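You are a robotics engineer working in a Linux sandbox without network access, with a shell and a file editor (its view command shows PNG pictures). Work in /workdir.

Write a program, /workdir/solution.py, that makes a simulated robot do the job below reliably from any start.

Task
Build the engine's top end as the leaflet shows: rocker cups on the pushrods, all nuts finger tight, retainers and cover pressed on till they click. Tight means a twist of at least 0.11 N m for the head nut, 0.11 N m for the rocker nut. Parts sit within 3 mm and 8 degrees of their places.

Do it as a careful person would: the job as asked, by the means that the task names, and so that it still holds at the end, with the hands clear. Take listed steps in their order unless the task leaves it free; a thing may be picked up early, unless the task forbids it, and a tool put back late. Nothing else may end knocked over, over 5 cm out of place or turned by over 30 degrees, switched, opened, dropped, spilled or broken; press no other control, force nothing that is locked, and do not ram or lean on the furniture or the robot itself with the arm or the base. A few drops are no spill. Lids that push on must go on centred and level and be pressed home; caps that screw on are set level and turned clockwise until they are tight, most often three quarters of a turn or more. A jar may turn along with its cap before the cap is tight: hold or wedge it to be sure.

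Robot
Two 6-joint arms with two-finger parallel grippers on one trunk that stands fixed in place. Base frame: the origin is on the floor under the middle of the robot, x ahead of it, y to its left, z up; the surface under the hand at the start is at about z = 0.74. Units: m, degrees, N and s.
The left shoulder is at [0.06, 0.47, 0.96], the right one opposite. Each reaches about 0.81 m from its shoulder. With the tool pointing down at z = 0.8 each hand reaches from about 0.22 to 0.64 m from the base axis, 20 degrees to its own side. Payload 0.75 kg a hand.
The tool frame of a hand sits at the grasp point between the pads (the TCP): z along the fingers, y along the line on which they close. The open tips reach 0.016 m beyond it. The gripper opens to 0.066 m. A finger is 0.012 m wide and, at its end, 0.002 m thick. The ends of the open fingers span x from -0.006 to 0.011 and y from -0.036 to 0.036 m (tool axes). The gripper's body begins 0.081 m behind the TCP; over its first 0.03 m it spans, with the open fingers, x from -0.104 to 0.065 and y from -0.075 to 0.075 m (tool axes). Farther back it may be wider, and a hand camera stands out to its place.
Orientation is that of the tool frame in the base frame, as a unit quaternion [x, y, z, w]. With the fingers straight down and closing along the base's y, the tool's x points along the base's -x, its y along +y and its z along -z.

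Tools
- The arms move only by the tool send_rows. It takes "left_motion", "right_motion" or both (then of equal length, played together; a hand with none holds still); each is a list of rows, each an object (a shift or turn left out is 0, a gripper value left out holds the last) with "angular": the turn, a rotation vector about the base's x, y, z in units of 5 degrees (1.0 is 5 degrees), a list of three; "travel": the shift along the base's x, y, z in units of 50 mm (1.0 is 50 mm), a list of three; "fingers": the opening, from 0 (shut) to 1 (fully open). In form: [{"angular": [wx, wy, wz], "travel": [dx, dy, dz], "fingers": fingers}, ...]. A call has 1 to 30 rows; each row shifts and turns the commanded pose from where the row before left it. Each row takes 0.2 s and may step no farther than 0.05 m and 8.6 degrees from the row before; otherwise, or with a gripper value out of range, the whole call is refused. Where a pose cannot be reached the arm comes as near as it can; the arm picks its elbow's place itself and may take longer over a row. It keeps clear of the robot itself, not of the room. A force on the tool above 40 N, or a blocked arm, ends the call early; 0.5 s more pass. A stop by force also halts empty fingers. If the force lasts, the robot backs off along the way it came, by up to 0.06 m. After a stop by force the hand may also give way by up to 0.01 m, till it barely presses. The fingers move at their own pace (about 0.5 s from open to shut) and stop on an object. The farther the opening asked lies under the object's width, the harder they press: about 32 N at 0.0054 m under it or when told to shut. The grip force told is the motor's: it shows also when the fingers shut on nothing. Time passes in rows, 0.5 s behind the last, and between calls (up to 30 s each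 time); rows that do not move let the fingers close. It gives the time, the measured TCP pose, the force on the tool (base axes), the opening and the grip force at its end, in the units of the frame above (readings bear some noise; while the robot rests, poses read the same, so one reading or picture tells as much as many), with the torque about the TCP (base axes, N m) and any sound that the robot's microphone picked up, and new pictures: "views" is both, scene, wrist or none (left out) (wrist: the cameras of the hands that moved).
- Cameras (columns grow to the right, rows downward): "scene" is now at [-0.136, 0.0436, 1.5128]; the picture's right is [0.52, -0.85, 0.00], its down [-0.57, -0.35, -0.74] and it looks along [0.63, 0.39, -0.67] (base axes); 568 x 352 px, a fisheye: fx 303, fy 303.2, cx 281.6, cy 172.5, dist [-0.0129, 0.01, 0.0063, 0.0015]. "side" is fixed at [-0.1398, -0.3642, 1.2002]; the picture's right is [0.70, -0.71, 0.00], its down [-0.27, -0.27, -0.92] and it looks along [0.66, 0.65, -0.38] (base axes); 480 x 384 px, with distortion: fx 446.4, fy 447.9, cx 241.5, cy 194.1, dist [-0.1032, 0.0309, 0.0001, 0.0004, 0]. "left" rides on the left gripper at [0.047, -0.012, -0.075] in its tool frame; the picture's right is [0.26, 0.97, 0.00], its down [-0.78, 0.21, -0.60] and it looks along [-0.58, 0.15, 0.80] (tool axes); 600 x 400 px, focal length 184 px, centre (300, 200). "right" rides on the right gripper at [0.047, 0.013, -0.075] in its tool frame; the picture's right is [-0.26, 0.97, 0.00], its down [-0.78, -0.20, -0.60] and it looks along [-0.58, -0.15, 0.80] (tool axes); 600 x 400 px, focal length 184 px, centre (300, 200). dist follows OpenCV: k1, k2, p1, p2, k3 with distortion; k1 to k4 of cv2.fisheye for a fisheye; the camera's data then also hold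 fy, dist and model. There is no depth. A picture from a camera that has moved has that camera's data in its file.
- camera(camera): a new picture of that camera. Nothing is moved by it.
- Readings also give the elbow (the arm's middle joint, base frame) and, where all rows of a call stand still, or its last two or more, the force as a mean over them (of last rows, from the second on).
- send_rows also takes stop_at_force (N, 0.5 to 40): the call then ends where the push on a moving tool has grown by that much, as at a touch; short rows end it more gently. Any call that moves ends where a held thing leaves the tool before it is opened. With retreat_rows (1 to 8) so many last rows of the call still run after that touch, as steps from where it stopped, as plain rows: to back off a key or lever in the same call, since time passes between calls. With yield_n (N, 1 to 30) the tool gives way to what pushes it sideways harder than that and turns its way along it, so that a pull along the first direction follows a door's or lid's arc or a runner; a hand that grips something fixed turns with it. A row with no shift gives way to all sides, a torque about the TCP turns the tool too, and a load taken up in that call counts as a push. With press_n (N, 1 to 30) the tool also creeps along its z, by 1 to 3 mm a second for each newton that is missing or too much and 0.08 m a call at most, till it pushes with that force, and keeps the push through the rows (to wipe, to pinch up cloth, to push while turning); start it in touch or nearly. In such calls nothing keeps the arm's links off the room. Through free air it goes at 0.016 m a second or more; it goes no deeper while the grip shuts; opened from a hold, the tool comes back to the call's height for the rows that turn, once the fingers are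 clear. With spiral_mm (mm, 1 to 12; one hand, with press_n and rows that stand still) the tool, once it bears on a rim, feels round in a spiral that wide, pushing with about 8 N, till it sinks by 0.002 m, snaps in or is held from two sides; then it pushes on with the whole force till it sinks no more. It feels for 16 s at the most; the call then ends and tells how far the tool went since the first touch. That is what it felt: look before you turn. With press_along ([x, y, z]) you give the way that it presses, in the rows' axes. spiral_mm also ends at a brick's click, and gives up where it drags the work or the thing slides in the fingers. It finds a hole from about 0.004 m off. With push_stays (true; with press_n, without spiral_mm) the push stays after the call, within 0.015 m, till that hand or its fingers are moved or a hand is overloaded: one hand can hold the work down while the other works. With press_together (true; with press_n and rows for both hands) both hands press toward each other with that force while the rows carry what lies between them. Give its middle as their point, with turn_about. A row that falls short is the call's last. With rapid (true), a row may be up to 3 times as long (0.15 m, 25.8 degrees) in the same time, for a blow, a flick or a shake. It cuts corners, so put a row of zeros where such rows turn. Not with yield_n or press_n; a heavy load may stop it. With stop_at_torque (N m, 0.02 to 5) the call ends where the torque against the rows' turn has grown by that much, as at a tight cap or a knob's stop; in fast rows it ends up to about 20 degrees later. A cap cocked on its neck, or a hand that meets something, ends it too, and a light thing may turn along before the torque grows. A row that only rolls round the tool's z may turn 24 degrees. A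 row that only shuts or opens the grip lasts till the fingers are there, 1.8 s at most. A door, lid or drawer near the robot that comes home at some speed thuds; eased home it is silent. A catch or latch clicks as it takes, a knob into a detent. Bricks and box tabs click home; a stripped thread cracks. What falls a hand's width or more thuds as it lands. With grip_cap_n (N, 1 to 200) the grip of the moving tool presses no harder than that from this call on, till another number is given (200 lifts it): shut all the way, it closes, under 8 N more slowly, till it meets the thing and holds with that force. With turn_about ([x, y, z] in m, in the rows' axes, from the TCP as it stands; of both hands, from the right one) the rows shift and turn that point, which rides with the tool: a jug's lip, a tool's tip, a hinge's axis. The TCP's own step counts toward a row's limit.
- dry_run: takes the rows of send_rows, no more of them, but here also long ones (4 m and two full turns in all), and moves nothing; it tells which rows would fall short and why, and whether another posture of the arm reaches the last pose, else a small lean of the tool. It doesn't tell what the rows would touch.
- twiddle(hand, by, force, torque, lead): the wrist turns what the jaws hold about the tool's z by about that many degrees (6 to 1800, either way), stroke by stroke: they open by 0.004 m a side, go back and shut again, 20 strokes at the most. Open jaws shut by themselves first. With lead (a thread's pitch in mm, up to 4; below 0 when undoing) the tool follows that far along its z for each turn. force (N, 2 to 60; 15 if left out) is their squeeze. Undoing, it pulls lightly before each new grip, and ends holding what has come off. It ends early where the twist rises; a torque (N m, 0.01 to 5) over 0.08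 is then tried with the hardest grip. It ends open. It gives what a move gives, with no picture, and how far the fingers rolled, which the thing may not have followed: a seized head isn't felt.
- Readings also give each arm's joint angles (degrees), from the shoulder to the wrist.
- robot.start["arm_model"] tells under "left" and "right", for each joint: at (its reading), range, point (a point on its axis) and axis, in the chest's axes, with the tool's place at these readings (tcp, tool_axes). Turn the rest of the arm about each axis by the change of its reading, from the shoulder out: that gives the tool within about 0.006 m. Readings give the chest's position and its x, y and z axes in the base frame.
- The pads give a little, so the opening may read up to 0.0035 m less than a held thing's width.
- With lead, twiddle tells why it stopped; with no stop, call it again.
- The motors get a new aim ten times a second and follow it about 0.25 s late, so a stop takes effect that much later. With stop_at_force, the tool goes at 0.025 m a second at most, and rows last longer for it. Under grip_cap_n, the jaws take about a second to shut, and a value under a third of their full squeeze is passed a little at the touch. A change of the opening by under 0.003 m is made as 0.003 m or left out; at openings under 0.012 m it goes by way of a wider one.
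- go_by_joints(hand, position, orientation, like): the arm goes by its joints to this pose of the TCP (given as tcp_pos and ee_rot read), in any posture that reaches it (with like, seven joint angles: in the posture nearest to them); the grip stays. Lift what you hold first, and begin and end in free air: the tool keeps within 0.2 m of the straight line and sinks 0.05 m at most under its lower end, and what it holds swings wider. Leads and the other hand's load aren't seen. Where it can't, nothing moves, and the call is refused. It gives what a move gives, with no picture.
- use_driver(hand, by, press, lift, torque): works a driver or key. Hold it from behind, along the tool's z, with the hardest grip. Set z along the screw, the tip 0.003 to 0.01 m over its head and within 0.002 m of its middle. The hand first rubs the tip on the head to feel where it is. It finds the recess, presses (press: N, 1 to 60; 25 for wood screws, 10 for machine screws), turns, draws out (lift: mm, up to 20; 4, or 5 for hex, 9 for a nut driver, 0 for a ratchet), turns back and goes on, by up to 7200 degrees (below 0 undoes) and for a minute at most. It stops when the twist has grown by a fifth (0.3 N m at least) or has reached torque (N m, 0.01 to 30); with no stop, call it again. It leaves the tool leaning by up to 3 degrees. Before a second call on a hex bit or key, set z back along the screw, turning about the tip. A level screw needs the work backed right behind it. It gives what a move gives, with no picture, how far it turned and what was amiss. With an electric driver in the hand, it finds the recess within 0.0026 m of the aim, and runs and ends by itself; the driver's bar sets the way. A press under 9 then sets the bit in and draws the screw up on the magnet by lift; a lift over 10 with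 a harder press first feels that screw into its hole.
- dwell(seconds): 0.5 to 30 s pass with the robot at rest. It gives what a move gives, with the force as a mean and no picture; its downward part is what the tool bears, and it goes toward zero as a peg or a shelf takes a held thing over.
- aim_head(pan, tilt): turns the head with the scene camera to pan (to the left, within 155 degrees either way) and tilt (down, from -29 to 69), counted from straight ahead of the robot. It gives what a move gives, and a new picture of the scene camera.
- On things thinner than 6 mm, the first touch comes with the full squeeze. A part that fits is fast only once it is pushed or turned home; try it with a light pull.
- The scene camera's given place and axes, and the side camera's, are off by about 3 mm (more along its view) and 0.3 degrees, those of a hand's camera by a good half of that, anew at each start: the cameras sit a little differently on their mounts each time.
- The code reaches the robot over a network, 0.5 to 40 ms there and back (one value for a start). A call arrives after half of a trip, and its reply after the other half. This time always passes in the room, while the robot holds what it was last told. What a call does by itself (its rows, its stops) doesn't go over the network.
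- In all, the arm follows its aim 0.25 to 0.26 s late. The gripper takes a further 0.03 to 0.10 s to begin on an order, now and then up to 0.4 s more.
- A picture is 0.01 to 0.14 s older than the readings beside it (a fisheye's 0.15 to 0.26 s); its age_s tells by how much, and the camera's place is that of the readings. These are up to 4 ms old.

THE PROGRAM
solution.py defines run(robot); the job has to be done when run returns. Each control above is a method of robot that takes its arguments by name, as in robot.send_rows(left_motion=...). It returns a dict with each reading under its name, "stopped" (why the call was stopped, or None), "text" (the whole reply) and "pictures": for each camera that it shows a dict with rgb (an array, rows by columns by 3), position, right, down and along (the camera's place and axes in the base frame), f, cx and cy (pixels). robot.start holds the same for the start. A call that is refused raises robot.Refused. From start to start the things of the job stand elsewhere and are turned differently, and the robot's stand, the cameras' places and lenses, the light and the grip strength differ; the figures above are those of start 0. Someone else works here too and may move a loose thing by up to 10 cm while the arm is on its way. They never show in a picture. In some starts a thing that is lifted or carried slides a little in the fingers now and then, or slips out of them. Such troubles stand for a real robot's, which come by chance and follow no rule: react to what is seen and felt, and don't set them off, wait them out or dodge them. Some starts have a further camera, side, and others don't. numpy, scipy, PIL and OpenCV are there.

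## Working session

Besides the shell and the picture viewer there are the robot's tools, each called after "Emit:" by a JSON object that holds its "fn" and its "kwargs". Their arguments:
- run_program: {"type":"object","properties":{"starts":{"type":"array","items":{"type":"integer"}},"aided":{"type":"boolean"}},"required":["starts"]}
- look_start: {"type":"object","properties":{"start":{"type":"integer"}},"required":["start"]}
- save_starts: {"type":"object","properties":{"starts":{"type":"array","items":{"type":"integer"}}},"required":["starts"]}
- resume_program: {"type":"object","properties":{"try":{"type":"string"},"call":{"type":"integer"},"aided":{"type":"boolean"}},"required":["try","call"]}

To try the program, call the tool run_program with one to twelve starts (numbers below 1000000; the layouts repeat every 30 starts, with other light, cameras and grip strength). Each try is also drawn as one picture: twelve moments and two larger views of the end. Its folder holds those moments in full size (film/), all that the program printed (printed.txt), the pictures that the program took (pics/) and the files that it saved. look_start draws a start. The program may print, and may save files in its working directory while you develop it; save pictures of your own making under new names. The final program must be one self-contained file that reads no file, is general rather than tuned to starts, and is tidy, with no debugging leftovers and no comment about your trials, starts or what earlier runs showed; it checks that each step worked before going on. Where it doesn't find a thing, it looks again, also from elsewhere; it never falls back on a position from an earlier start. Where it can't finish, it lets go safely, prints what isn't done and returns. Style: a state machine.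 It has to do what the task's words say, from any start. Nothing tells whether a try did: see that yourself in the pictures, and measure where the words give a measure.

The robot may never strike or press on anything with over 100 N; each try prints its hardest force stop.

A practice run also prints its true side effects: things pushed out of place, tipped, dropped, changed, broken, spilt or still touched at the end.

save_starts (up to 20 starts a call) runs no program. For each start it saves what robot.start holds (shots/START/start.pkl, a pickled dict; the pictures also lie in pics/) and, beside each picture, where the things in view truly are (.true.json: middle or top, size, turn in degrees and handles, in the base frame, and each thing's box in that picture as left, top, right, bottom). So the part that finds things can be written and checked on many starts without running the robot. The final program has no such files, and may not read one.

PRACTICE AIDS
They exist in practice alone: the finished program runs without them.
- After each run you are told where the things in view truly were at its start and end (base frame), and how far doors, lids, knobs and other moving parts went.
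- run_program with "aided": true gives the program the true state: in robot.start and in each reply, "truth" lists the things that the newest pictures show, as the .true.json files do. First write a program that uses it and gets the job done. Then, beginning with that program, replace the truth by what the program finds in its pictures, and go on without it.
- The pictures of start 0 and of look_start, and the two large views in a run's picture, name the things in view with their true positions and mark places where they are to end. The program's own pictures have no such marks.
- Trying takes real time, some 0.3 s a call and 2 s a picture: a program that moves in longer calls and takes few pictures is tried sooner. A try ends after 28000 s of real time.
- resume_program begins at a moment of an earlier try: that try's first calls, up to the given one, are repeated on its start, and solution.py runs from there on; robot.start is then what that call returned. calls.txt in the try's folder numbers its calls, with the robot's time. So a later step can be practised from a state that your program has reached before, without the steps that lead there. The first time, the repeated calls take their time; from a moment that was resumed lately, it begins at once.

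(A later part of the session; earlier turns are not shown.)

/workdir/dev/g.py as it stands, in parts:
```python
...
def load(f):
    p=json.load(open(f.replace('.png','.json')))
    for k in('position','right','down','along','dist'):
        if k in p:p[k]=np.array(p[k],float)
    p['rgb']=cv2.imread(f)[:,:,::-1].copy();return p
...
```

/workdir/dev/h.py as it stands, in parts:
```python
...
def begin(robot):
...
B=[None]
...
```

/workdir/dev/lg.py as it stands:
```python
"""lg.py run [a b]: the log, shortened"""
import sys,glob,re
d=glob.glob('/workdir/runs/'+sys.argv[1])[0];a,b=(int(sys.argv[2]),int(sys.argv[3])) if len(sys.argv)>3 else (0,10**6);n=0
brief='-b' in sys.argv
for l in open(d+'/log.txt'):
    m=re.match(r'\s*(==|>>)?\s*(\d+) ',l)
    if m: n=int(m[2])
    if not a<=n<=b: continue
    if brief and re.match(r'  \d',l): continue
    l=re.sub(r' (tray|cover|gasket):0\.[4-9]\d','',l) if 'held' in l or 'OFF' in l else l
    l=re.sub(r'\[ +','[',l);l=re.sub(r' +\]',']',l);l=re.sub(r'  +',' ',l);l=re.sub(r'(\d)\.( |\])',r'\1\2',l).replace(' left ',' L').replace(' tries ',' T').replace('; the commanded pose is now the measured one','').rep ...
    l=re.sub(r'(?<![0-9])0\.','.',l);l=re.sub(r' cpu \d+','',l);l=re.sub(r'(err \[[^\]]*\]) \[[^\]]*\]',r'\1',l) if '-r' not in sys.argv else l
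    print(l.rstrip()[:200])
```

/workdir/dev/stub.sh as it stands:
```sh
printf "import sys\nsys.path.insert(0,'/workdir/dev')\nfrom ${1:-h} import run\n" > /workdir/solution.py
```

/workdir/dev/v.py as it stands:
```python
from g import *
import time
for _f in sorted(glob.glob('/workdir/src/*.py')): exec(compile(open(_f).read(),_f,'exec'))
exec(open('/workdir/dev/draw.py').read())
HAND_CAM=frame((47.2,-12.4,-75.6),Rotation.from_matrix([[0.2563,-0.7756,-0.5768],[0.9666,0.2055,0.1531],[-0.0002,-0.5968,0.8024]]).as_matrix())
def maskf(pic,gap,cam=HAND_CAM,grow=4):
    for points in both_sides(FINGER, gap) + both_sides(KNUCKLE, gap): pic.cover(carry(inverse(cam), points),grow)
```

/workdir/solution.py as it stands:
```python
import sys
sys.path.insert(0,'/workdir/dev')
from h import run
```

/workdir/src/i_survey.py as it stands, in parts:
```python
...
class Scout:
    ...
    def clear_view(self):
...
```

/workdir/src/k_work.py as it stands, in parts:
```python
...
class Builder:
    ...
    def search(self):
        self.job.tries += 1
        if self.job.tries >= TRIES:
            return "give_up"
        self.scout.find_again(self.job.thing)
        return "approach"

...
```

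View /workdir/tmp/m.png

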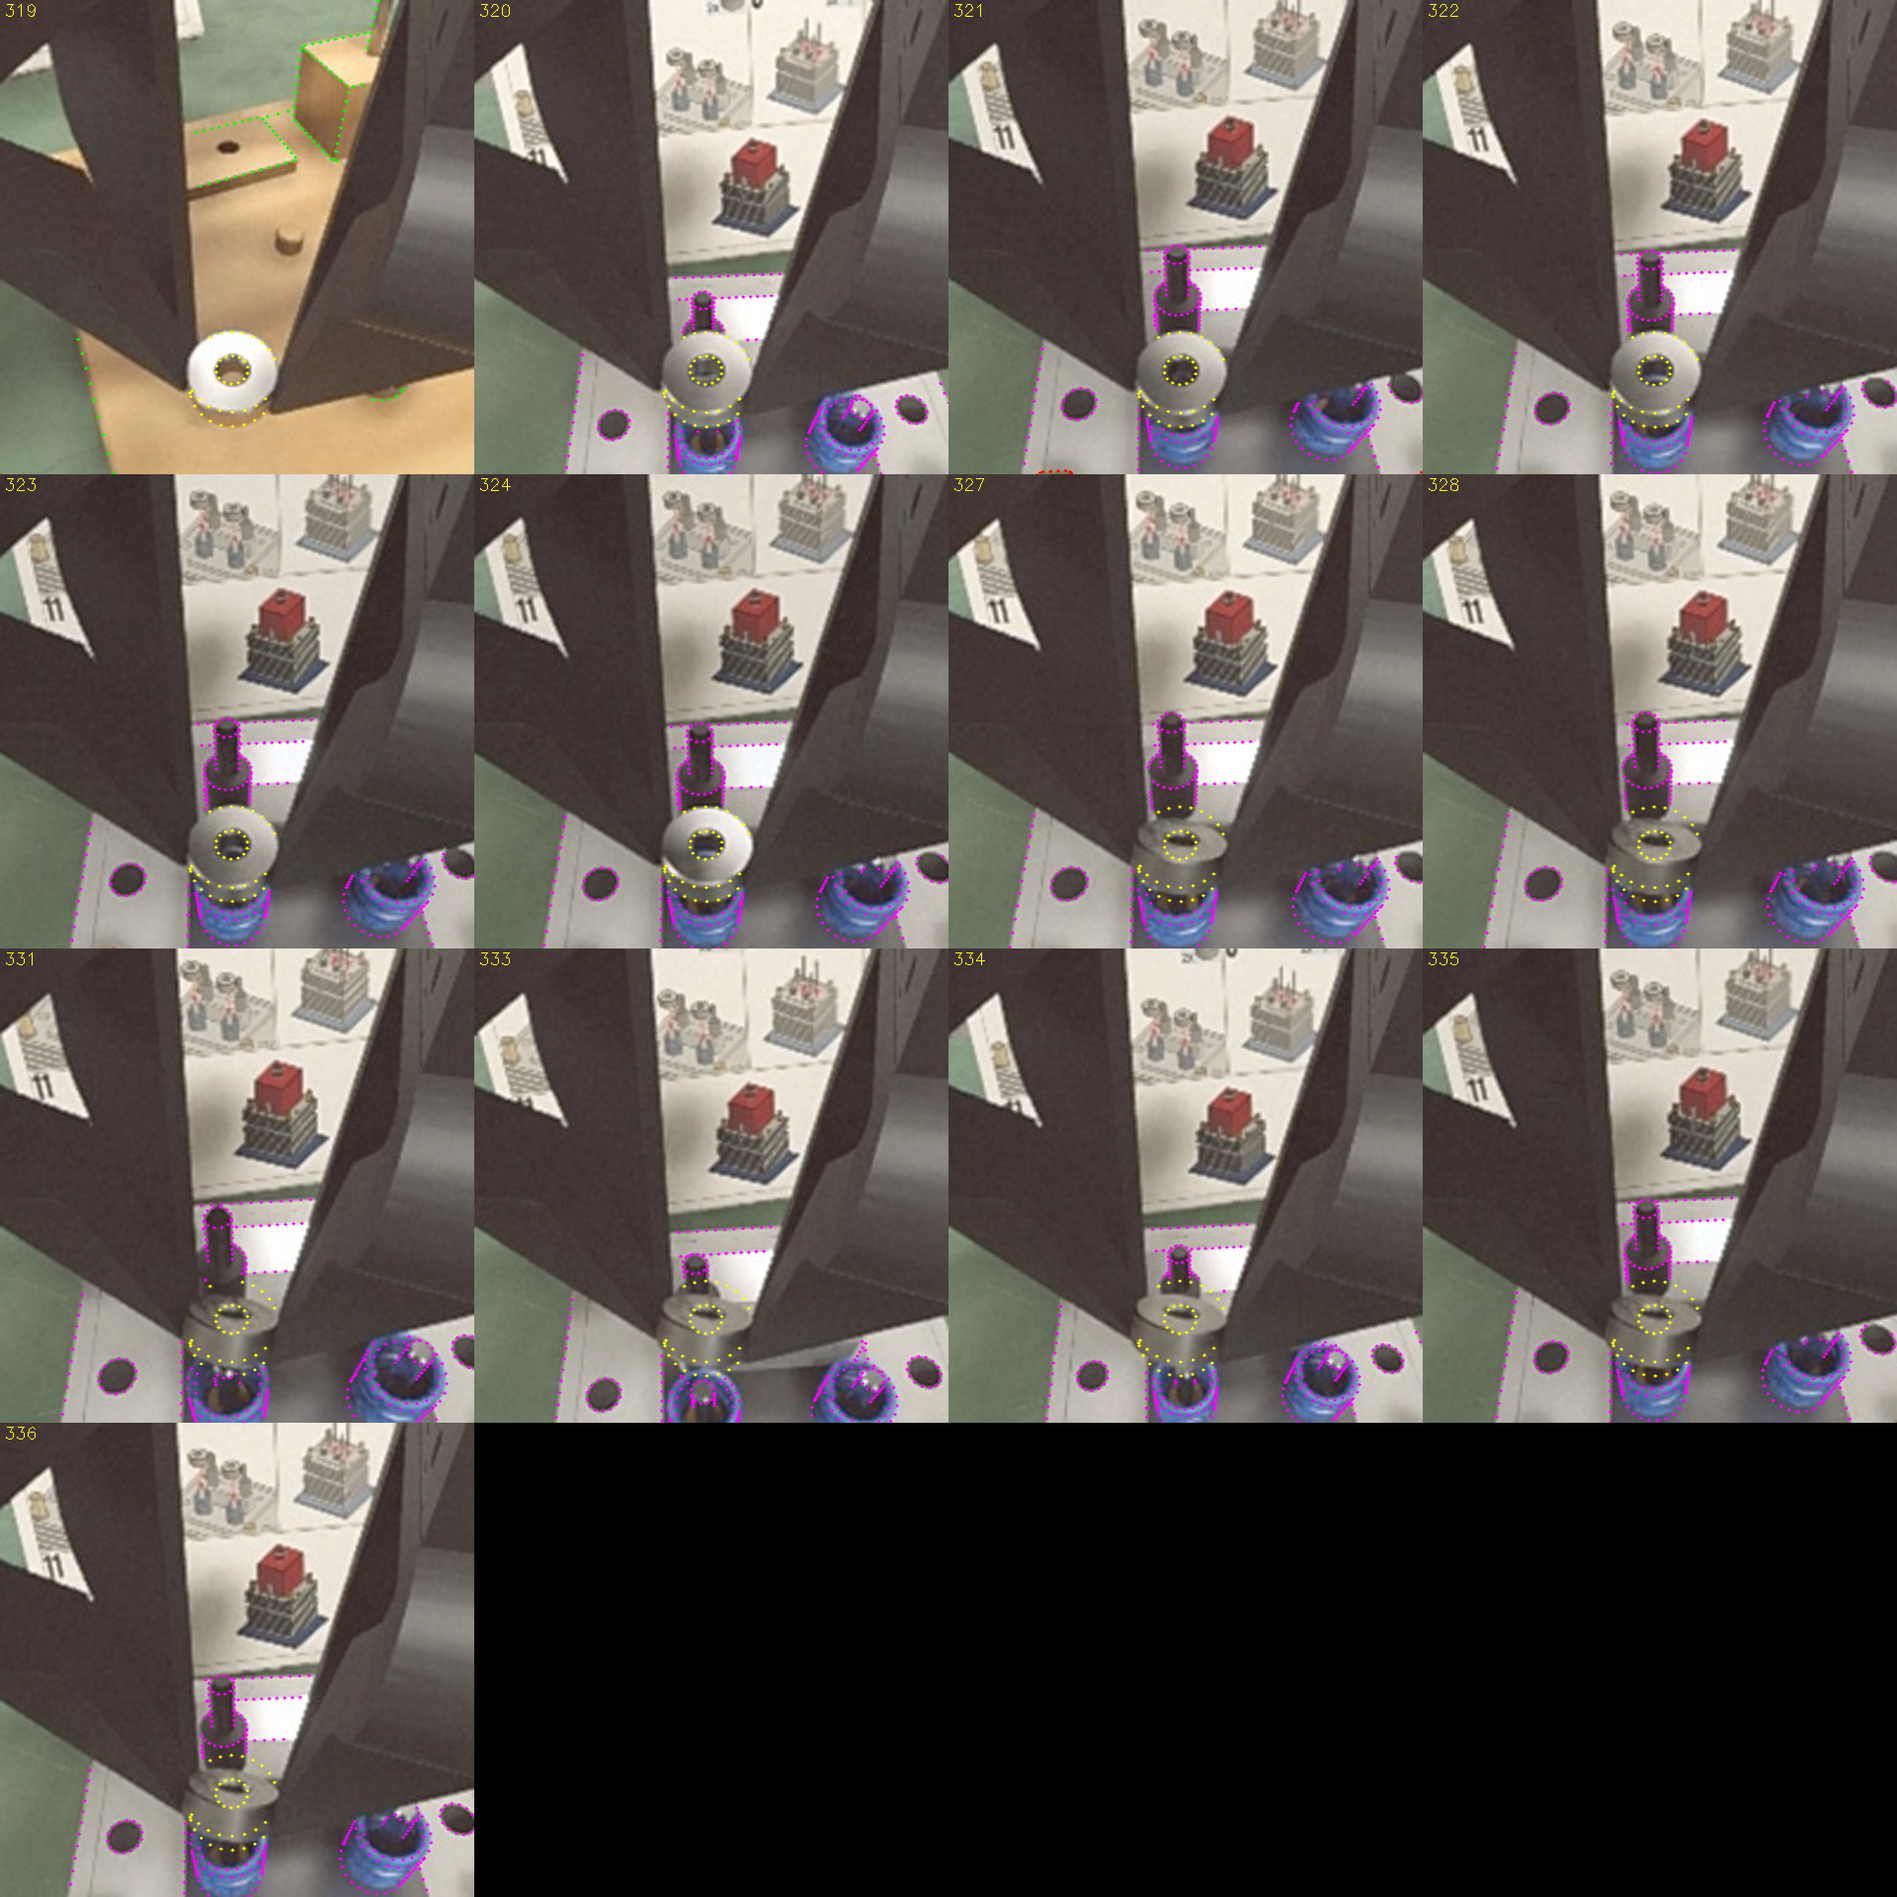

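```bash
cd /workdir; cat > dev/st.py <<'E'
"""st.py glob: per kind statistics of states"""
import sys,glob,re,collections
S=collections.defaultdict(list);C=collections.defaultdict(list);SL=collections.Counter()
for d in sorted(glob.glob('/workdir/runs/'+sys.argv[1])):
    cur=None;prev=''
    for l in open(d+'/log.txt'):
        m=re.match(r'== (\d+) (\w+) (.*?) left \d+ tries (\d+)',l)
        if m:
            if cur and cur[0] in('insert','start_nut') and cur[4]==0: S[cur[1]].append('%d%s'%(int(m[1])-cur[2],'s'*cur[3]))
            if m[2]=='check' and m[4]=='0':
                o=re.search(r'OFF \[([^\]]*)\]',prev)
                if o: v=[float(x) for x in o[1].split()];C[m[3]].append('%.1f'%v[2])
            cur=[m[2],m[3],int(m[1]),0,int(m[4])]
        elif 'since the first touch' in l and cur: cur[3]+=1
        elif 'SLIP' in l and cur: SL[cur[1]+':'+cur[0]]+=1
        prev=l
for k in S: print(k,'calls',' '.join(S[k]))
for k in C: print(k,'z',' '.join(C[k]))
print(dict(SL))
E
python3 dev/st.py '035*'
```

```text
dowel calls 3 4 4 5 5 6 4 7 5 4 6 4 8s 3 4
gasket calls 6 6 7 7 9 8 8
head calls 15 7 8 10 10 11 10
head nut calls 3 2 5 2 4 2 10 5 3 2 2 2 2 2 3 21 2 3 3 2 2 3 2 2
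spring calls 10 11 7 10s 10 6 6 6 6 6
retainer calls 12ss 3 8s 3 4 7s 11ss
pushrod calls 11 17 20 16 14 15
rocker calls 4 5 5 3 4 3
rocker nut calls 3 3 2 2 2 3
cover calls 9 8 11
dowel z 1.1 0.3 1.2 0.9 0.6 0.6 0.5 1.5 -0.5 1.1 0.9 1.1 3.0 1.3 1.0
gasket z 0.7 -0.4 -0.2 -0.3 -0.3 0.8 0.4
head z -1.7 -0.6 0.7 -1.5 -1.1 -1.0 -0.0
head nut z -0.4 -0.9 -0.8 -0.0 0.3 -0.9 -0.4 0.2 -0.4 -1.1 -0.9 -0.4 0.0 -0.1 -1.2 -0.8 -0.2 -0.2 -1.3 -0.6 0.0 -0.1 -1.5 6.6
spring z 1.6 2.1 2.0 2.7 1.8 2.5 1.5 2.4 1.9 2.3
retainer z 0.1 0.3 1.7 1.1 0.9 0.4
pushrod z 0.0 0.4 1.3 0.8 0.2 -0.8
rocker z 1.8 1.1 1.7 0.9 1.0 0.3
rocker nut z 6.6 6.9 -0.3 6.4 6.7 5.9
cover z -1.2 -1.5 -0.9
{'head nut:lift': 3, 'spring:lift': 3, 'dowel:insert': 5, 'retainer:insert': 1, 'spring:insert': 1}
```

```bash
cd /workdir; for s in 30 35 44; do grep -E '^== [0-9]+ (insert|press) retainer' runs/035_start$s/log.txt | awk '{print $2}' | paste - - | while read a b; do python3 dev/lg.py 035_start$s $a $((b+12)) | grep -E 'line|look|since|SLIP|press' | sed -E 's/block:[.0-9]+ //; s/ t[0-9]+//; s/gap [^ ]+ //' | cut -c1-150 | awk '/press/{p=1} !p{print} p&&/OFF/{print "AFTER", $0; exit}'; echo; done; done
```

```text
 326 line err [.9 -.8 .9] F[0 0 1] head:.70 retaine:.52 held [3.5 .1 17.5] 0 OFF [.7 .9 13.7] [.1 0 -.2]
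 327 line err [-.7 -.1 -.5] F[0 0 1] head:.68 retaine:.55 held [3.6 .1 17.5] 0 OFF [.1 -.7 12.3] [-.1 .1 -.2]
 328 line err [-.6 .2 -.2] F[0 -1 -1] head:.67 retaine:.55 held [3.6 .1 17.4] 0 OFF [-.2 -.7 12.6] [-.1 .1 -.2]
 329 line err [.8 -.1 5.7] F[-3 1 11] head:.68 retaine:.65 held [3.6 .1 17.3] 0 OFF [.1 .8 10.3] [.5 -.1 -.2]
 330 line err [.8 -.2 6.4] F[-7 2 11] head:.68 retaine:.63 held [3.7 0 17.3] 0 OFF [.2 .8 10.1] [.5 -.1 -.2]
 >> 331 the Ltool went since the first touch: [-.0005, .0, -.0069] | stopped in row 10 (left hand): it sank and bears again, or is held from two sides
 333 look F[-2 0 2] head:.64 retaine:.51 held [3.7 0 17.3] 0 OFF [.2 .2 3.3] [.5 .1 -.2]
 334 line err [.2 -.2 3.2] F[-6 3 6] head:.64 retaine:.51 held [3.7 -0 17.2] 0 OFF [.2 .2 3.2] [.1 .2 -.2]
 >> 335 the Ltool went since the first touch: [.0012, .0, -.0023] | stopped in row 10 (left hand): it sank and bears again, or is held from two sides
 337 look F[0 0 2] head:.66 retaine:.51 held [3.7 -0 17.1] 0 OFF [.2 1.1 1.1] [-.8 .2 -.4]
AFTER  345 line err [-1.7 .3 -.8] F[0 0 -2] head:.72 retaine:.83 OFF [.3 .4 .1] [-.4 -.1 -.4]

 352 line err [.2 -.5 .4] F[0 0 1] head:.62 retaine:.54 held [3.1 .1 19.4] 0 OFF [.4 .2 13.2] [.3 -.3 -.4]
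 353 line err [.1 -.2 .2] F[1 0 2] head:.60 retaine:.56 held [3.2 .1 19.3] 0 OFF [.1 .1 5.4] [.1 -.1 -.5]
 354 line err [.5 -0 2.2] F[-2 2 12] head:.60 retaine:.64 held [3.2 .2 19.3] 0 OFF [-0 .5 2.2] [.1 -.1 -.5]
AFTER  362 line err [-1.2 .6 -.6] F[-1 0 -1] head:.66 retaine:.75 OFF [-.4 .3 .3] [-.1 0 -.4]

 358 line err [-.9 -.4 -.1] F[1 0 2] head:.68 retaine:.69 held [1.6 0 17.6] 3 OFF [.4 -.9 12.7] [.4 .1 -40]
 359 line err [-.1 -.5 -.8] F[-2 0 -1] head:.69 retaine:.69 held [1.6 0 17.6] 3 OFF [.6 -.1 11.9] [.6 .1 -40.1]
 360 line err [.4 -.4 5.8] F[-8 2 9] head:.68 retaine:.61 held [1.6 0 17.6] 3 OFF [.4 .5 9.7] [.3 .1 -40.1]
 361 line err [.6 -.3 5.3] F[-1 0 12] head:.69 retaine:.68 held [1.6 0 17.5] 3 OFF [.3 .7 9.1] [.5 .2 -40.1]
 >> 362 the Ltool went since the first touch: [-.0005, .0003, -.0087] | heard: snap | stopped in row 10 (left hand): it sank and bears again, or is he
 364 look F[-1 -1 2] head:.64 retaine:.65 held [1.5 0 17.7] 3 OFF [.1 0 .2] [.3 .4 -40.2]
 SLIP [1.6 -.2 -2.1] [.2 -3.6 0] [.4 -.2 -2.1]
 365 line err [-.1 -.1 .1] F[0 -1 0] head:.64 retaine:.74 held [2 -.2 15.4] 7 OFF [.2 -.5 2.4] [4.1 .2 -40.2]
AFTER  367 line err [-1.8 .6 -1.1] F[0 1 -2] head:.75 retaine:.79 OFF [.1 -.2 1.7] [3.6 -.3 -40.2]

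 374 line err [-.6 -.3 -.4] F[0 0 1] head:.70 retaine:.55 held [3.9 -0 19.2] 2 OFF [.3 -.5 12.2] [.3 -.2 9.8]
 375 line err [-.5 .3 -.8] F[0 0 1] head:.65 retaine:.61 held [3.8 -0 19.2] 2 OFF [-.3 -.5 3.4] [.3 -.1 9.8]
 376 line err [-.1 .3 2.6] F[-8 3 4] head:.65 retaine:.65 held [3.8 -0 19.1] 3 OFF [-.3 -.1 2.7] [.2 -0 9.8]
AFTER  383 line err [.4 -.1 -.9] F[1 0 -2] head:.71 retaine:.75 OFF [-.4 -.2 1.1] [-.2 .3 9.8]

 319 line err [-.6 -.1 -.1] F[0 0 2] head:.68 retaine:.61 held [3.1 .1 18] 1 OFF [.1 -.6 12.7] [.6 -.1 29.8]
 320 line err [-.5 .2 -.3] F[-2 1 0] head:.66 retaine:.50 held [3.1 .1 17.9] 1 OFF [-.3 -.5 4.6] [-.1 .4 29.9]
 321 line err [.2 .2 2.7] F[-1 2 9] head:.64 retaine:.53 held [3.1 0 17.8] 1 OFF [-.2 .2 2.8] [.2 .1 30]
 322 line err [.3 .1 2.8] F[-7 2 6] head:.63 retaine:.53 held [3.1 0 17.9] 1 OFF [-.1 .3 2.7] [.3 .2 30]
AFTER  330 line err [.1 1 .2] F[0 0 -2] head:.73 retaine:.75 OFF [.3 .2 .9] [-.1 -.3 29.8]

 337 line err [.4 .3 0] F[2 0 2] head:.66 retaine:.57 held [3.8 0 17.3] 0 OFF [-.3 .4 12.7] [.4 -.1 30.1]
 338 line err [.6 .2 5.2] F[-3 2 10] head:.67 retaine:.76 held [3.8 0 17.3] 0 OFF [-.3 .6 10] [.7 -.3 30.1]
 339 line err [.7 .1 5.9] F[-4 2 10] head:.67 retaine:.70 held [3.8 0 17.2] 0 OFF [-.1 .7 9.6] [.3 0 30.1]
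 >> 340 the Ltool went since the first touch: [-.0004, -.0002, -.008] | stopped in row 10 (left hand): it sank and bears again, or is held from two si
 342 look F[-3 0 6] head:.64 retaine:.74 held [3.8 -0 17.3] 0 OFF [0 .1 1.9] [.1 .1 30]
 343 line err [-0 -.1 2.5] F[-6 2 4] head:.64 retaine:.73 held [3.9 -0 17.3] 0 OFF [0 0 2.5] [0 .1 30]
AFTER  351 line err [-.4 .2 .6] F[0 0 -3] head:.70 retaine:.80 OFF [-.3 .2 .4] [.1 -.6 29.9]
```

```bash
cd /workdir; cat > dev/x16.py <<'E'
from h import *
import h
def run(robot):
    b=begin(robot);B[0]=b
    _v=h._v;_v.RIGHT_REST=(260.0,-620.0,1060.0)
    b.scout.clear_view()
    r=b.robot.aim_head(pan=-75,tilt=25)
    print(r['right_tcp_pos'],r['right_joint angles'],r['right_elbow'])
    cv2.imwrite('/workdir/tmp/r_%s.png'%os.getcwd().split('start')[-1],r['pictures']['scene']['rgb'][:,:,::-1])
E
sh dev/stub.sh x16; grep -h SLIP -A1 runs/035_start*/log.txt | grep -v '^--' | sed -E 's/ +/ /g' | cut -c1-200 | head -30
```

```text
 SLIP [-2. 0.3 0.6] [ 0.4 -0.8 -0.2] [-2.4 0.2 0.6]
 136 t334 line err [ 0.5 -0.9 -1.8] [ 0.2 0.2 -0. ] F[ 0 0 -3] gap 12.0/32N tray:0.73 headnut:0.69 held [-0.2 0.2 24.5] 1 
 SLIP [-0.1 0. -2. ] [ 0. 0.1 -0. ] [-0.1 0. -2. ]
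 183 t453 line err [ 0.5 -1.4 0.1] [ 0.1 -0.1 0. ] F[-1 1 -2] gap 12.1/33N block:0.61 tray:0.67 headnut:0.56 held [ 2.8 0. 20.9] 1 
 SLIP [-0.1 0.1 -2.1] [ 0.1 0.1 -0. ] [-0. 0.1 -2.1]
 237 t578 line err [ 0.2 -0.3 0.3] [ 0.1 0. -0. ] F[ 0 0 -2] gap 12.0/33N tray:0.66 headnut:0.62 held [ 0.8 0.1 20.2] 1 
 SLIP [ 0.6 -0.1 -0.7] [-1. -4.1 -0. ] [-1.2 0.4 -0.6]
 290 t701 line err [ 0.4 -0.4 -1. ] [-0.1 -0.1 0.1] F[ 0 0 -2] gap 18.2/33N block:0.73 tray:0.75 head:0.18 spring:0.71 held [ 1.3 0.4 24. ] 5 
 SLIP [ 1.3 -0. -2.5] [-0.7 -6.4 0.1] [-1.5 0.3 -2.1]
 305 t736 line err [ 0.4 -0.1 -1.5] [0.1 0.1 0.1] F[-1 0 -2] gap 18.2/32N block:0.78 tray:0.61 spring:0.71 held [ 3.4 0.3 22.2] 2 
 SLIP [ 0.2 -0.1 -0.8] [-0.3 2.7 0.1] [ 1.5 0.1 -1.1]
 34 t91 line err [ 0.7 -0.4 4.8] [-0. -0.1 0.5] F[-4 0 7] gap 8.5/33N block:0.65 tray:0.62 head:0.53 dowel:0.74 held [ 7.9 0.2 26.9] 14 OFF [-0. -0.9 8.8] [-2.1 1.6 30.5]
 SLIP [-2.1 0.1 1.8] [ 0.2 9.2 -0.1] [2.1 0. 0.2]
 35 t93 line err [ 1.1 -0.3 5.9] [-0.4 -0.2 0.3] F[ 0 -1 1] gap 8.3/33N block:0.64 tray:0.60 head:0.55 dowel:0.92 held [10. 0.2 27.2] 23 OFF [-0. -0.8 7. ] [-8.5 3.8 30.1]
 SLIP [ 1.6 -0.2 -2.1] [ 0.2 -3.6 0. ] [ 0.4 -0.2 -2.1]
 365 t835 line err [-0.1 -0.1 0.1] [ 0.2 -0.4 -0.2] F[ 0 -1 0] gap 18.3/33N block:0.79 tray:0.67 cover:0.90 head:0.64 retaine:0.74 held [ 2. -0.2 15.4] 7 OFF [ 0.2 -0.5 2.4] [ 4.1 0.2 -40.2]
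 SLIP [-1.7 0. 1.8] [ 0.6 5.3 -0. ] [ 0.8 -0.3 1.4]
 18 t59 line err [-0.5 0.4 -0.5] [0.1 0.1 0. ] F[0 0 2] gap 8.6/33N block:0.76 tray:0.55 gasket:0.94 cover:0.81 head:0.73 dowel:0.84 held [ 4.4 -0.3 27.8] 5 OFF [-0.3 -1.4 8.9] [-5.4 2. 20. ]
 SLIP [-0.9 0.1 -0.4] [-0.8 -4.1 0. ] [-2.6 0.4 -0.2]
 289 t680 line err [-0.5 0.6 0. ] [0.1 0. 0.1] F[-1 0 -2] gap 18.4/33N block:0.71 tray:0.64 spring:0.69 held [ 0.5 0.5 23.7] 4 
 SLIP [ 1.3 -0.2 0.4] [-0.7 -4.2 0.1] [-0.5 0.2 0.5]
 308 t728 line err [-0.6 -0.1 0.1] [-0.1 -0.2 0.5] F[0 1 2] gap 18.2/34N block:0.72 tray:0.65 head:0.55 spring:0.63 held [ 2.2 0.5 25.1] 3 OFF [0.1 0. 9.6] [ 4.3 -1.7 30.5]
 SLIP [-0.5 -0.1 0.2] [0.6 5.5 0. ] [ 2. -0.4 -0.2]
 19 t60 line err [0.1 0.1 0.1] [0.1 0.2 0.2] F[ 4 0 -2] gap 8.6/33N block:0.77 tray:0.48 gasket:0.97 cover:0.80 head:0.81 dowel:0.81 held [ 4.7 -0.5 25.9] 5 OFF [-0.2 -2.1 11.3] [-5.7 1.5 20.2]
 SLIP [ 0.8 -0.1 -2. ] [ 0.4 3.8 -0. ] [ 2.5 -0.2 -2.3]
 21 t63 line err [ 0.6 -0.2 5.6] [-0.6 -0.3 -0. ] F[-4 0 13] gap 8.6/33N block:0.72 tray:0.37 gasket:0.98 cover:0.81 head:0.76 dowel:0.78 held [ 7.4 -0.8 23.3] 9 OFF [-0. -2.2 11. ] [-3.5 0.3 20. ]
```

Emit:
{"fn": "run_program", "kwargs": {"starts": [33,34,1,2,6,9], "aided": true}}

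```text
start 33: the program ran to its end; ended at 8 s after 4 calls; force stops 0; side effects: none; picture: runs/036_start33/film.png
truly, at the start (base frame, m): locating dowel middle [0.553, 0.103, 0.76], turned -83.0 degrees; copper head gasket middle [0.433, 0.564, 0.755], turned -105.0 degrees; cylinder head middle [0.593, 0.566, 0.784], turned -87.0 degrees; valve spring middle [0.488, 0.145, 0.761], turned -83.0 degrees; engine pushrod middle [0.561, 0.033, 0.805], turned -83.0 degrees; rocker arm middle [0.473, 0.032, 0.757], turned -83.0 degrees; valve spring middle [0.494, 0.095, 0.761], turned -83.0 degrees; engine pushrod middle [0.568, -0.022, 0.805], turned -83.0 degrees; rocker arm middle [0.478, -0.012, 0.757], turned -83.0 degrees; head nut middle [0.368, 0.131, 0.761], turned -83.0 degrees; head nut middle [0.375, 0.073, 0.761], turned -83.0 degrees; head nut middle [0.382, 0.016, 0.761], turned -83.0 degrees; head nut middle [0.389, -0.042, 0.761], turned -83.0 degrees; spring retainer middle [0.428, 0.138, 0.754], turned -83.0 degrees; rocker nut middle [0.511, -0.051, 0.757], turned -83.0 degrees; spring retainer middle [0.434, 0.088, 0.754], turned -83.0 degrees
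truly, at the end (base frame, m): locating dowel middle [0.553, 0.103, 0.76], turned -83.0 degrees; copper head gasket middle [0.433, 0.564, 0.755], turned -105.0 degrees; cylinder head middle [0.593, 0.566, 0.784], turned -87.0 degrees; valve spring middle [0.488, 0.145, 0.761], turned -83.0 degrees; engine pushrod middle [0.561, 0.033, 0.805], turned -83.0 degrees; rocker arm middle [0.473, 0.032, 0.757], turned -83.0 degrees; valve spring middle [0.494, 0.095, 0.761], turned -83.0 degrees; engine pushrod middle [0.568, -0.022, 0.805], turned -83.0 degrees; rocker arm middle [0.478, -0.012, 0.757], turned -83.0 degrees; head nut middle [0.368, 0.131, 0.761], turned -83.0 degrees; head nut middle [0.375, 0.073, 0.761], turned -83.0 degrees; head nut middle [0.382, 0.016, 0.761], turned -83.0 degrees; head nut middle [0.389, -0.042, 0.761], turned -83.0 degrees; spring retainer middle [0.428, 0.138, 0.754], turned -83.0 degrees; rocker nut middle [0.511, -0.051, 0.757], turned -83.0 degrees; spring retainer middle [0.434, 0.088, 0.754], turned -83.0 degrees
[0.3525, -0.0312, 1.0491] [56.3, 47.0, 0.0, 17.8, 0.0, 116.4, 56.1] [0.2039, -0.254, 1.1211]

start 34: the program ran to its end; ended at 7 s after 4 calls; force stops 0; side effects: none; picture: runs/036_start34/film.png
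truly, at the start (base frame, m): locating dowel middle [0.513, 0.194, 0.76], turned -93.0 degrees; locating dowel middle [0.51, 0.144, 0.76], turned -93.0 degrees; copper head gasket middle [0.322, 0.485, 0.755], turned -121.0 degrees; cylinder head middle [0.529, 0.512, 0.784], turned -83.0 degrees; valve spring middle [0.453, 0.197, 0.761], turned -93.0 degrees; engine pushrod middle [0.507, 0.075, 0.805], turned -93.0 degrees; rocker arm middle [0.419, 0.089, 0.757], turned -93.0 degrees; valve spring middle [0.45, 0.147, 0.761], turned -93.0 degrees; engine pushrod middle [0.504, 0.02, 0.805], turned -93.0 degrees; rocker arm middle [0.417, 0.044, 0.757], turned -93.0 degrees; head nut middle [0.333, 0.204, 0.761], turned -93.0 degrees; head nut middle [0.33, 0.146, 0.761], turned -93.0 degrees; head nut middle [0.327, 0.088, 0.761], turned -93.0 degrees; head nut middle [0.324, 0.03, 0.761], turned -93.0 degrees; spring retainer middle [0.393, 0.2, 0.754], turned -93.0 degrees; rocker nut middle [0.443, 0.001, 0.757], turned -93.0 degrees
truly, at the end (base frame, m): locating dowel middle [0.513, 0.194, 0.76], turned -93.0 degrees; locating dowel middle [0.51, 0.144, 0.76], turned -93.0 degrees; copper head gasket middle [0.322, 0.485, 0.755], turned -121.0 degrees; cylinder head middle [0.529, 0.512, 0.784], turned -83.0 degrees; valve spring middle [0.453, 0.197, 0.761], turned -93.0 degrees; engine pushrod middle [0.507, 0.075, 0.805], turned -93.0 degrees; rocker arm middle [0.419, 0.089, 0.757], turned -93.0 degrees; valve spring middle [0.45, 0.147, 0.761], turned -93.0 degrees; engine pushrod middle [0.504, 0.02, 0.805], turned -93.0 degrees; rocker arm middle [0.417, 0.044, 0.757], turned -93.0 degrees; head nut middle [0.333, 0.204, 0.761], turned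 -93.0 degrees; head nut middle [0.33, 0.146, 0.761], turned -93.0 degrees; head nut middle [0.327, 0.088, 0.761], turned -93.0 degrees; head nut middle [0.324, 0.03, 0.761], turned -93.0 degrees; spring retainer middle [0.393, 0.2, 0.754], turned -93.0 degrees; rocker nut middle [0.443, 0.001, 0.757], turned -93.0 degrees
[0.352, -0.0263, 1.047] [56.7, 47.2, 0.0, 17.7, 0.0, 115.5, 56.6] [0.2031, -0.2519, 1.12]

start 1: the program ran to its end; ended at 11 s after 4 calls; force stops 0; side effects: none; picture: runs/036_start1/film.png
truly, at the start (base frame, m): copper head gasket middle [0.357, 0.589, 0.755], turned -86.0 degrees; cylinder head middle [0.526, 0.541, 0.784], turned -101.0 degrees; valve spring middle [0.522, 0.093, 0.761], turned -116.0 degrees; engine pushrod middle [0.523, -0.041, 0.805], turned -116.0 degrees; rocker arm middle [0.448, 0.007, 0.757], turned -116.0 degrees; valve spring middle [0.5, 0.049, 0.761], turned -116.0 degrees; engine pushrod middle [0.499, -0.09, 0.805], turned -116.0 degrees; rocker arm middle [0.429, -0.034, 0.757], turned -116.0 degrees; head nut middle [0.414, 0.146, 0.761], turned -116.0 degrees; head nut middle [0.389, 0.094, 0.761], turned -116.0 degrees; head nut middle [0.363, 0.042, 0.761], turned -116.0 degrees; head nut middle [0.338, -0.01, 0.761], turned -116.0 degrees; spring retainer middle [0.468, 0.12, 0.754], turned -116.0 degrees; rocker nut middle [0.436, -0.084, 0.757], turned -116.0 degrees; spring retainer middle [0.446, 0.075, 0.754], turned -116.0 degrees; rocker nut middle [0.382, -0.057, 0.757], turned -116.0 degrees
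truly, at the end (base frame, m): locating dowel middle [0.576, 0.067, 0.76], turned -116.0 degrees; locating dowel middle [0.554, 0.022, 0.76], turned -116.0 degrees; copper head gasket middle [0.357, 0.589, 0.755], turned -86.0 degrees; cylinder head middle [0.526, 0.541, 0.784], turned -101.0 degrees; valve spring middle [0.522, 0.093, 0.761], turned -116.0 degrees; engine pushrod middle [0.523, -0.041, 0.805], turned -116.0 degrees; rocker arm middle [0.448, 0.007, 0.757], turned -116.0 degrees; valve spring middle [0.5, 0.049, 0.761], turned -116.0 degrees; engine pushrod middle [0.499, -0.09, 0.805], turned -116.0 degrees; rocker arm middle [0.429, -0.034, 0.757], turned -116.0 degrees; head nut middle [0.414, 0.146, 0.761], turned -116.0 degrees; head nut middle [0.389, 0.094, 0.761], turned -116.0 degrees; head nut middle [0.363, 0.042, 0.761], turned -116.0 degrees; head nut middle [0.338, -0.01, 0.761], turned -116.0 degrees; spring retainer middle [0.468, 0.12, 0.754], turned -116.0 degrees; rocker nut middle [0.436, -0.084, 0.757], turned -116.0 degrees
[0.2575, -0.6184, 1.0684] [-37.1, -20.6, 0.0, 109.4, 0.3, 92.1, -37.1] [0.0199, -0.4399, 1.2619]

start 2: the program ran to its end; ended at 6 s after 4 calls; force stops 0; side effects: none; picture: runs/036_start2/film.png
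truly, at the start (base frame, m): locating dowel middle [0.512, 0.155, 0.76], turned -108.0 degrees; locating dowel middle [0.496, 0.108, 0.76], turned -108.0 degrees; copper head gasket middle [0.33, 0.576, 0.755], turned -113.0 degrees; cylinder head middle [0.505, 0.534, 0.784], turned -65.0 degrees; valve spring middle [0.455, 0.174, 0.761], turned -108.0 degrees; engine pushrod middle [0.474, 0.041, 0.805], turned -108.0 degrees; rocker arm middle [0.394, 0.078, 0.757], turned -108.0 degrees; valve spring middle [0.439, 0.127, 0.761], turned -108.0 degrees; engine pushrod middle [0.457, -0.011, 0.805], turned -108.0 degrees; rocker arm middle [0.38, 0.036, 0.757], turned -108.0 degrees; head nut middle [0.341, 0.211, 0.761], turned -108.0 degrees; head nut middle [0.323, 0.156, 0.761], turned -108.0 degrees; head nut middle [0.305, 0.101, 0.761], turned -108.0 degrees; head nut middle [0.287, 0.046, 0.761], turned -108.0 degrees; spring retainer middle [0.398, 0.193, 0.754], turned -108.0 degrees; rocker nut middle [0.393, -0.013, 0.757], turned -108.0 degrees
truly, at the end (base frame, m): locating dowel middle [0.512, 0.155, 0.76], turned -108.0 degrees; locating dowel middle [0.496, 0.108, 0.76], turned -108.0 degrees; copper head gasket middle [0.33, 0.576, 0.755], turned -113.0 degrees; cylinder head middle [0.505, 0.534, 0.784], turned -65.0 degrees; valve spring middle [0.455, 0.174, 0.761], turned -108.0 degrees; engine pushrod middle [0.474, 0.041, 0.805], turned -108.0 degrees; rocker arm middle [0.394, 0.078, 0.757], turned -108.0 degrees; valve spring middle [0.439, 0.127, 0.761], turned -108.0 degrees; engine pushrod middle [0.457, -0.011, 0.805], turned -108.0 degrees; rocker arm middle [0.38, 0.036, 0.757], turned -108.0 degrees; head nut middle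 [0.341, 0.211, 0.761], turned -108.0 degrees; head nut middle [0.323, 0.156, 0.761], turned -108.0 degrees; head nut middle [0.305, 0.101, 0.761], turned -108.0 degrees; head nut middle [0.287, 0.046, 0.761], turned -108.0 degrees; spring retainer middle [0.398, 0.193, 0.754], turned -108.0 degrees; rocker nut middle [0.393, -0.013, 0.757], turned -108.0 degrees
[0.3528, -0.0104, 1.0241] [57.5, 51.9, 0.0, 13.3, 0.0, 114.9, 57.4] [0.207, -0.2399, 1.098]

start 6: the program ran to its end; ended at 8 s after 4 calls; force stops 0; side effects: none; picture: runs/036_start6/film.png
truly, at the start (base frame, m): locating dowel middle [0.557, 0.115, 0.76], turned -110.0 degrees; locating dowel middle [0.541, 0.068, 0.76], turned -110.0 degrees; copper head gasket middle [0.325, 0.543, 0.755], turned -105.0 degrees; cylinder head middle [0.494, 0.54, 0.784], turned -111.0 degrees; valve spring middle [0.501, 0.135, 0.761], turned -110.0 degrees; engine pushrod middle [0.517, 0.002, 0.805], turned -110.0 degrees; rocker arm middle [0.438, 0.041, 0.757], turned -110.0 degrees; valve spring middle [0.484, 0.088, 0.761], turned -110.0 degrees; engine pushrod middle [0.499, -0.05, 0.805], turned -110.0 degrees; rocker arm middle [0.423, -0.001, 0.757], turned -110.0 degrees; head nut middle [0.388, 0.175, 0.761], turned -110.0 degrees; head nut middle [0.368, 0.121, 0.761], turned -110.0 degrees; head nut middle [0.349, 0.066, 0.761], turned -110.0 degrees; head nut middle [0.33, 0.011, 0.761], turned -110.0 degrees; spring retainer middle [0.444, 0.155, 0.754], turned -110.0 degrees; rocker nut middle [0.435, -0.05, 0.757], turned -110.0 degrees
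truly, at the end (base frame, m): locating dowel middle [0.557, 0.115, 0.76], turned -110.0 degrees; locating dowel middle [0.541, 0.068, 0.76], turned -110.0 degrees; copper head gasket middle [0.325, 0.543, 0.755], turned -105.0 degrees; cylinder head middle [0.494, 0.54, 0.784], turned -111.0 degrees; valve spring middle [0.501, 0.135, 0.761], turned -110.0 degrees; engine pushrod middle [0.517, 0.002, 0.805], turned -110.0 degrees; rocker arm middle [0.438, 0.041, 0.757], turned -110.0 degrees; valve spring middle [0.484, 0.088, 0.761], turned -110.0 degrees; engine pushrod middle [0.499, -0.05, 0.805], turned -110.0 degrees; rocker arm middle [0.423, -0.001, 0.757], turned -110.0 degrees; head nut middle [0.388, 0.175, 0.761], turned -110.0 degrees; head nut middle [0.368, 0.121, 0.761], turned -110.0 degrees; head nut middle [0.349, 0.066, 0.761], turned -110.0 degrees; head nut middle [0.33, 0.011, 0.761], turned -110.0 degrees; spring retainer middle [0.444, 0.155, 0.754], turned -110.0 degrees; rocker nut middle [0.435, -0.05, 0.757], turned -110.0 degrees
[0.3523, -0.028, 1.0509] [56.5, 47.8, 0.0, 15.9, 0.1, 116.7, 56.4] [0.205, -0.2511, 1.118]

start 9: the program ran to its end; ended at 7 s after 4 calls; force stops 0; side effects: none; picture: runs/036_start9/film.png
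truly, at the start (base frame, m): locating dowel middle [0.501, 0.185, 0.76], turned -94.0 degrees; locating dowel middle [0.497, 0.135, 0.76], turned -94.0 degrees; copper head gasket middle [0.337, 0.532, 0.755], turned -55.0 degrees; cylinder head middle [0.524, 0.567, 0.784], turned -90.0 degrees; valve spring middle [0.441, 0.19, 0.761], turned -94.0 degrees; engine pushrod middle [0.492, 0.066, 0.805], turned -94.0 degrees; rocker arm middle [0.405, 0.082, 0.757], turned -94.0 degrees; valve spring middle [0.437, 0.14, 0.761], turned -94.0 degrees; engine pushrod middle [0.488, 0.011, 0.805], turned -94.0 degrees; rocker arm middle [0.401, 0.037, 0.757], turned -94.0 degrees; head nut middle [0.321, 0.198, 0.761], turned -94.0 degrees; head nut middle [0.317, 0.14, 0.761], turned -94.0 degrees; head nut middle [0.313, 0.083, 0.761], turned -94.0 degrees; head nut middle [0.309, 0.025, 0.761], turned -94.0 degrees; spring retainer middle [0.381, 0.194, 0.754], turned -94.0 degrees; rocker nut middle [0.427, -0.007, 0.757], turned -94.0 degrees
truly, at the end (base frame, m): locating dowel middle [0.501, 0.185, 0.76], turned -94.0 degrees; locating dowel middle [0.497, 0.135, 0.76], turned -94.0 degrees; copper head gasket middle [0.337, 0.532, 0.755], turned -55.0 degrees; cylinder head middle [0.524, 0.567, 0.784], turned -90.0 degrees; valve spring middle [0.441, 0.19, 0.761], turned -94.0 degrees; engine pushrod middle [0.492, 0.066, 0.805], turned -94.0 degrees; rocker arm middle [0.405, 0.082, 0.757], turned -94.0 degrees; valve spring middle [0.437, 0.14, 0.761], turned -94.0 degrees; engine pushrod middle [0.488, 0.011, 0.805], turned -94.0 degrees; rocker arm middle [0.401, 0.037, 0.757], turned -94.0 degrees; head nut middle [0.321, 0.198, 0.761], turned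 -94.0 degrees; head nut middle [0.317, 0.14, 0.761], turned -94.0 degrees; head nut middle [0.313, 0.083, 0.761], turned -94.0 degrees; head nut middle [0.309, 0.025, 0.761], turned -94.0 degrees; spring retainer middle [0.381, 0.194, 0.754], turned -94.0 degrees; rocker nut middle [0.427, -0.007, 0.757], turned -94.0 degrees
[0.2896, 0.0077, 1.0529] [64.3, 49.2, 0.0, 12.7, 0.0, 118.3, 64.3] [0.1749, -0.23, 1.111]
```

```bash
cd /workdir; cat runs/036_start33/log.txt | cut -c1-400; cat runs/036_start9/log.txt | cut -c1-400; python3 - <<'E'
import pickle,glob
for f in sorted(glob.glob('/workdir/shots/*/start.pkl'),key=lambda f:int(f.split('/')[-2]))[:30]:
    s=pickle.load(open(f,'rb'));print(f.split('/')[-2],s['right_tcp_pos'],s['left_tcp_pos'],end=' | ')
E
```

```text
    >> 1 right hand out of reach, approached as far as the arm can: row 4 (row 4: the arm is stretched; short by 0.009 m and 0.0 degrees)
    >> 1 right hand out of reach, approached as far as the arm can: row 4 (row 4: the arm is stretched; short by 0.013 m and 0.0 degrees)
0 [0.3506, -0.0447, 1.0053] [0.339, 0.2458, 1.0671] | 1 [0.2871, -0.0409, 1.0403] [0.3566, 0.2842, 1.0749] | 2 [0.3537, -0.0089, 1.004] [0.35, 0.3728, 1.1082] | 3 [0.3421, -0.089, 1.0047] [0.2998, 0.1886, 1.0871] | 4 [0.3509, -0.0437, 1.0038] [0.3526, 0.3145, 1.0737] | 5 [0.2871, -0.0404, 1.0524] [0.3433, 0.239, 1.0384] | 6 [0.3525, -0.0276, 1.0039] [0.3432, 0.2402, 1.1001] | 7 [0.3538, -0.0037, 1.004] [0.3437, 0.325, 1.0471] | 8 [0.2874, -0.0393, 1.0724] [0.3168, 0.3243, 1.1247] | 9 [0.2894, 0.0078, 1.0047] [0.3518, 0.3231, 1.04] | 10 [0.2865, -0.0468, 1.0583] [0.3336, 0.2523, 1.0364] | 11 [0.3445, -0.0817, 1.0047] [0.29, 0.204, 1.1219] | 12 [0.2901, -0.0191, 1.0644] [0.3105, 0.3312, 1.1194] | 13 [0.3531, -0.025, 1.0044] [0.3097, 0.282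, 1.0965] | 14 [0.2867, -0.0426, 1.0756] [0.4055, 0.3598, 1.0792] | 15 [0.3511, -0.0436, 1.0049] [0.4286, 0.3435, 1.0734] | 16 [0.2877, -0.0378, 1.0545] [0.3209, 0.2694, 1.0821] | 17 [0.353, -0.0228, 1.0039] [0.2834, 0.2128, 1.1208] | 18 [0.2895, 0.0046, 1.0045] [0.3923, 0.4021, 1.0675] | 19 [0.2854, -0.0498, 1.0443] [0.3441, 0.3536, 1.1348] | 20 [0.2895, 0.0044, 1.0042] [0.3228, 0.2666, 1.1179] | 21 [0.2895, 0.0054, 1.0045] [0.346, 0.3654, 1.1087] | 22 [0.3461, -0.0728, 1.0051] [0.3627, 0.3301, 1.0985] | 23 [0.2896, 0.0008, 1.0039] [0.3389, 0.245, 1.0523] | 24 [0.3472, -0.0696, 1.005] [0.4488, 0.3927, 1.0477] | 25 [0.3443, -0.0799, 1.0274] [0.3467, 0.2349, 1.0424] | 26 [0.3541, -0.0068, 1.0043] [0.3449, 0.3392, 1.09] | 27 [0.2873, -0.0394, 1.0719] [0.3424, 0.3419, 1.1106] | 28 [0.3527, -0.0288, 1.0042] [0.341, 0.2426, 1.0873] | 29 [0.2835, -0.0587, 1.0638] [0.3324, 0.2544, 1.1146] | 
```

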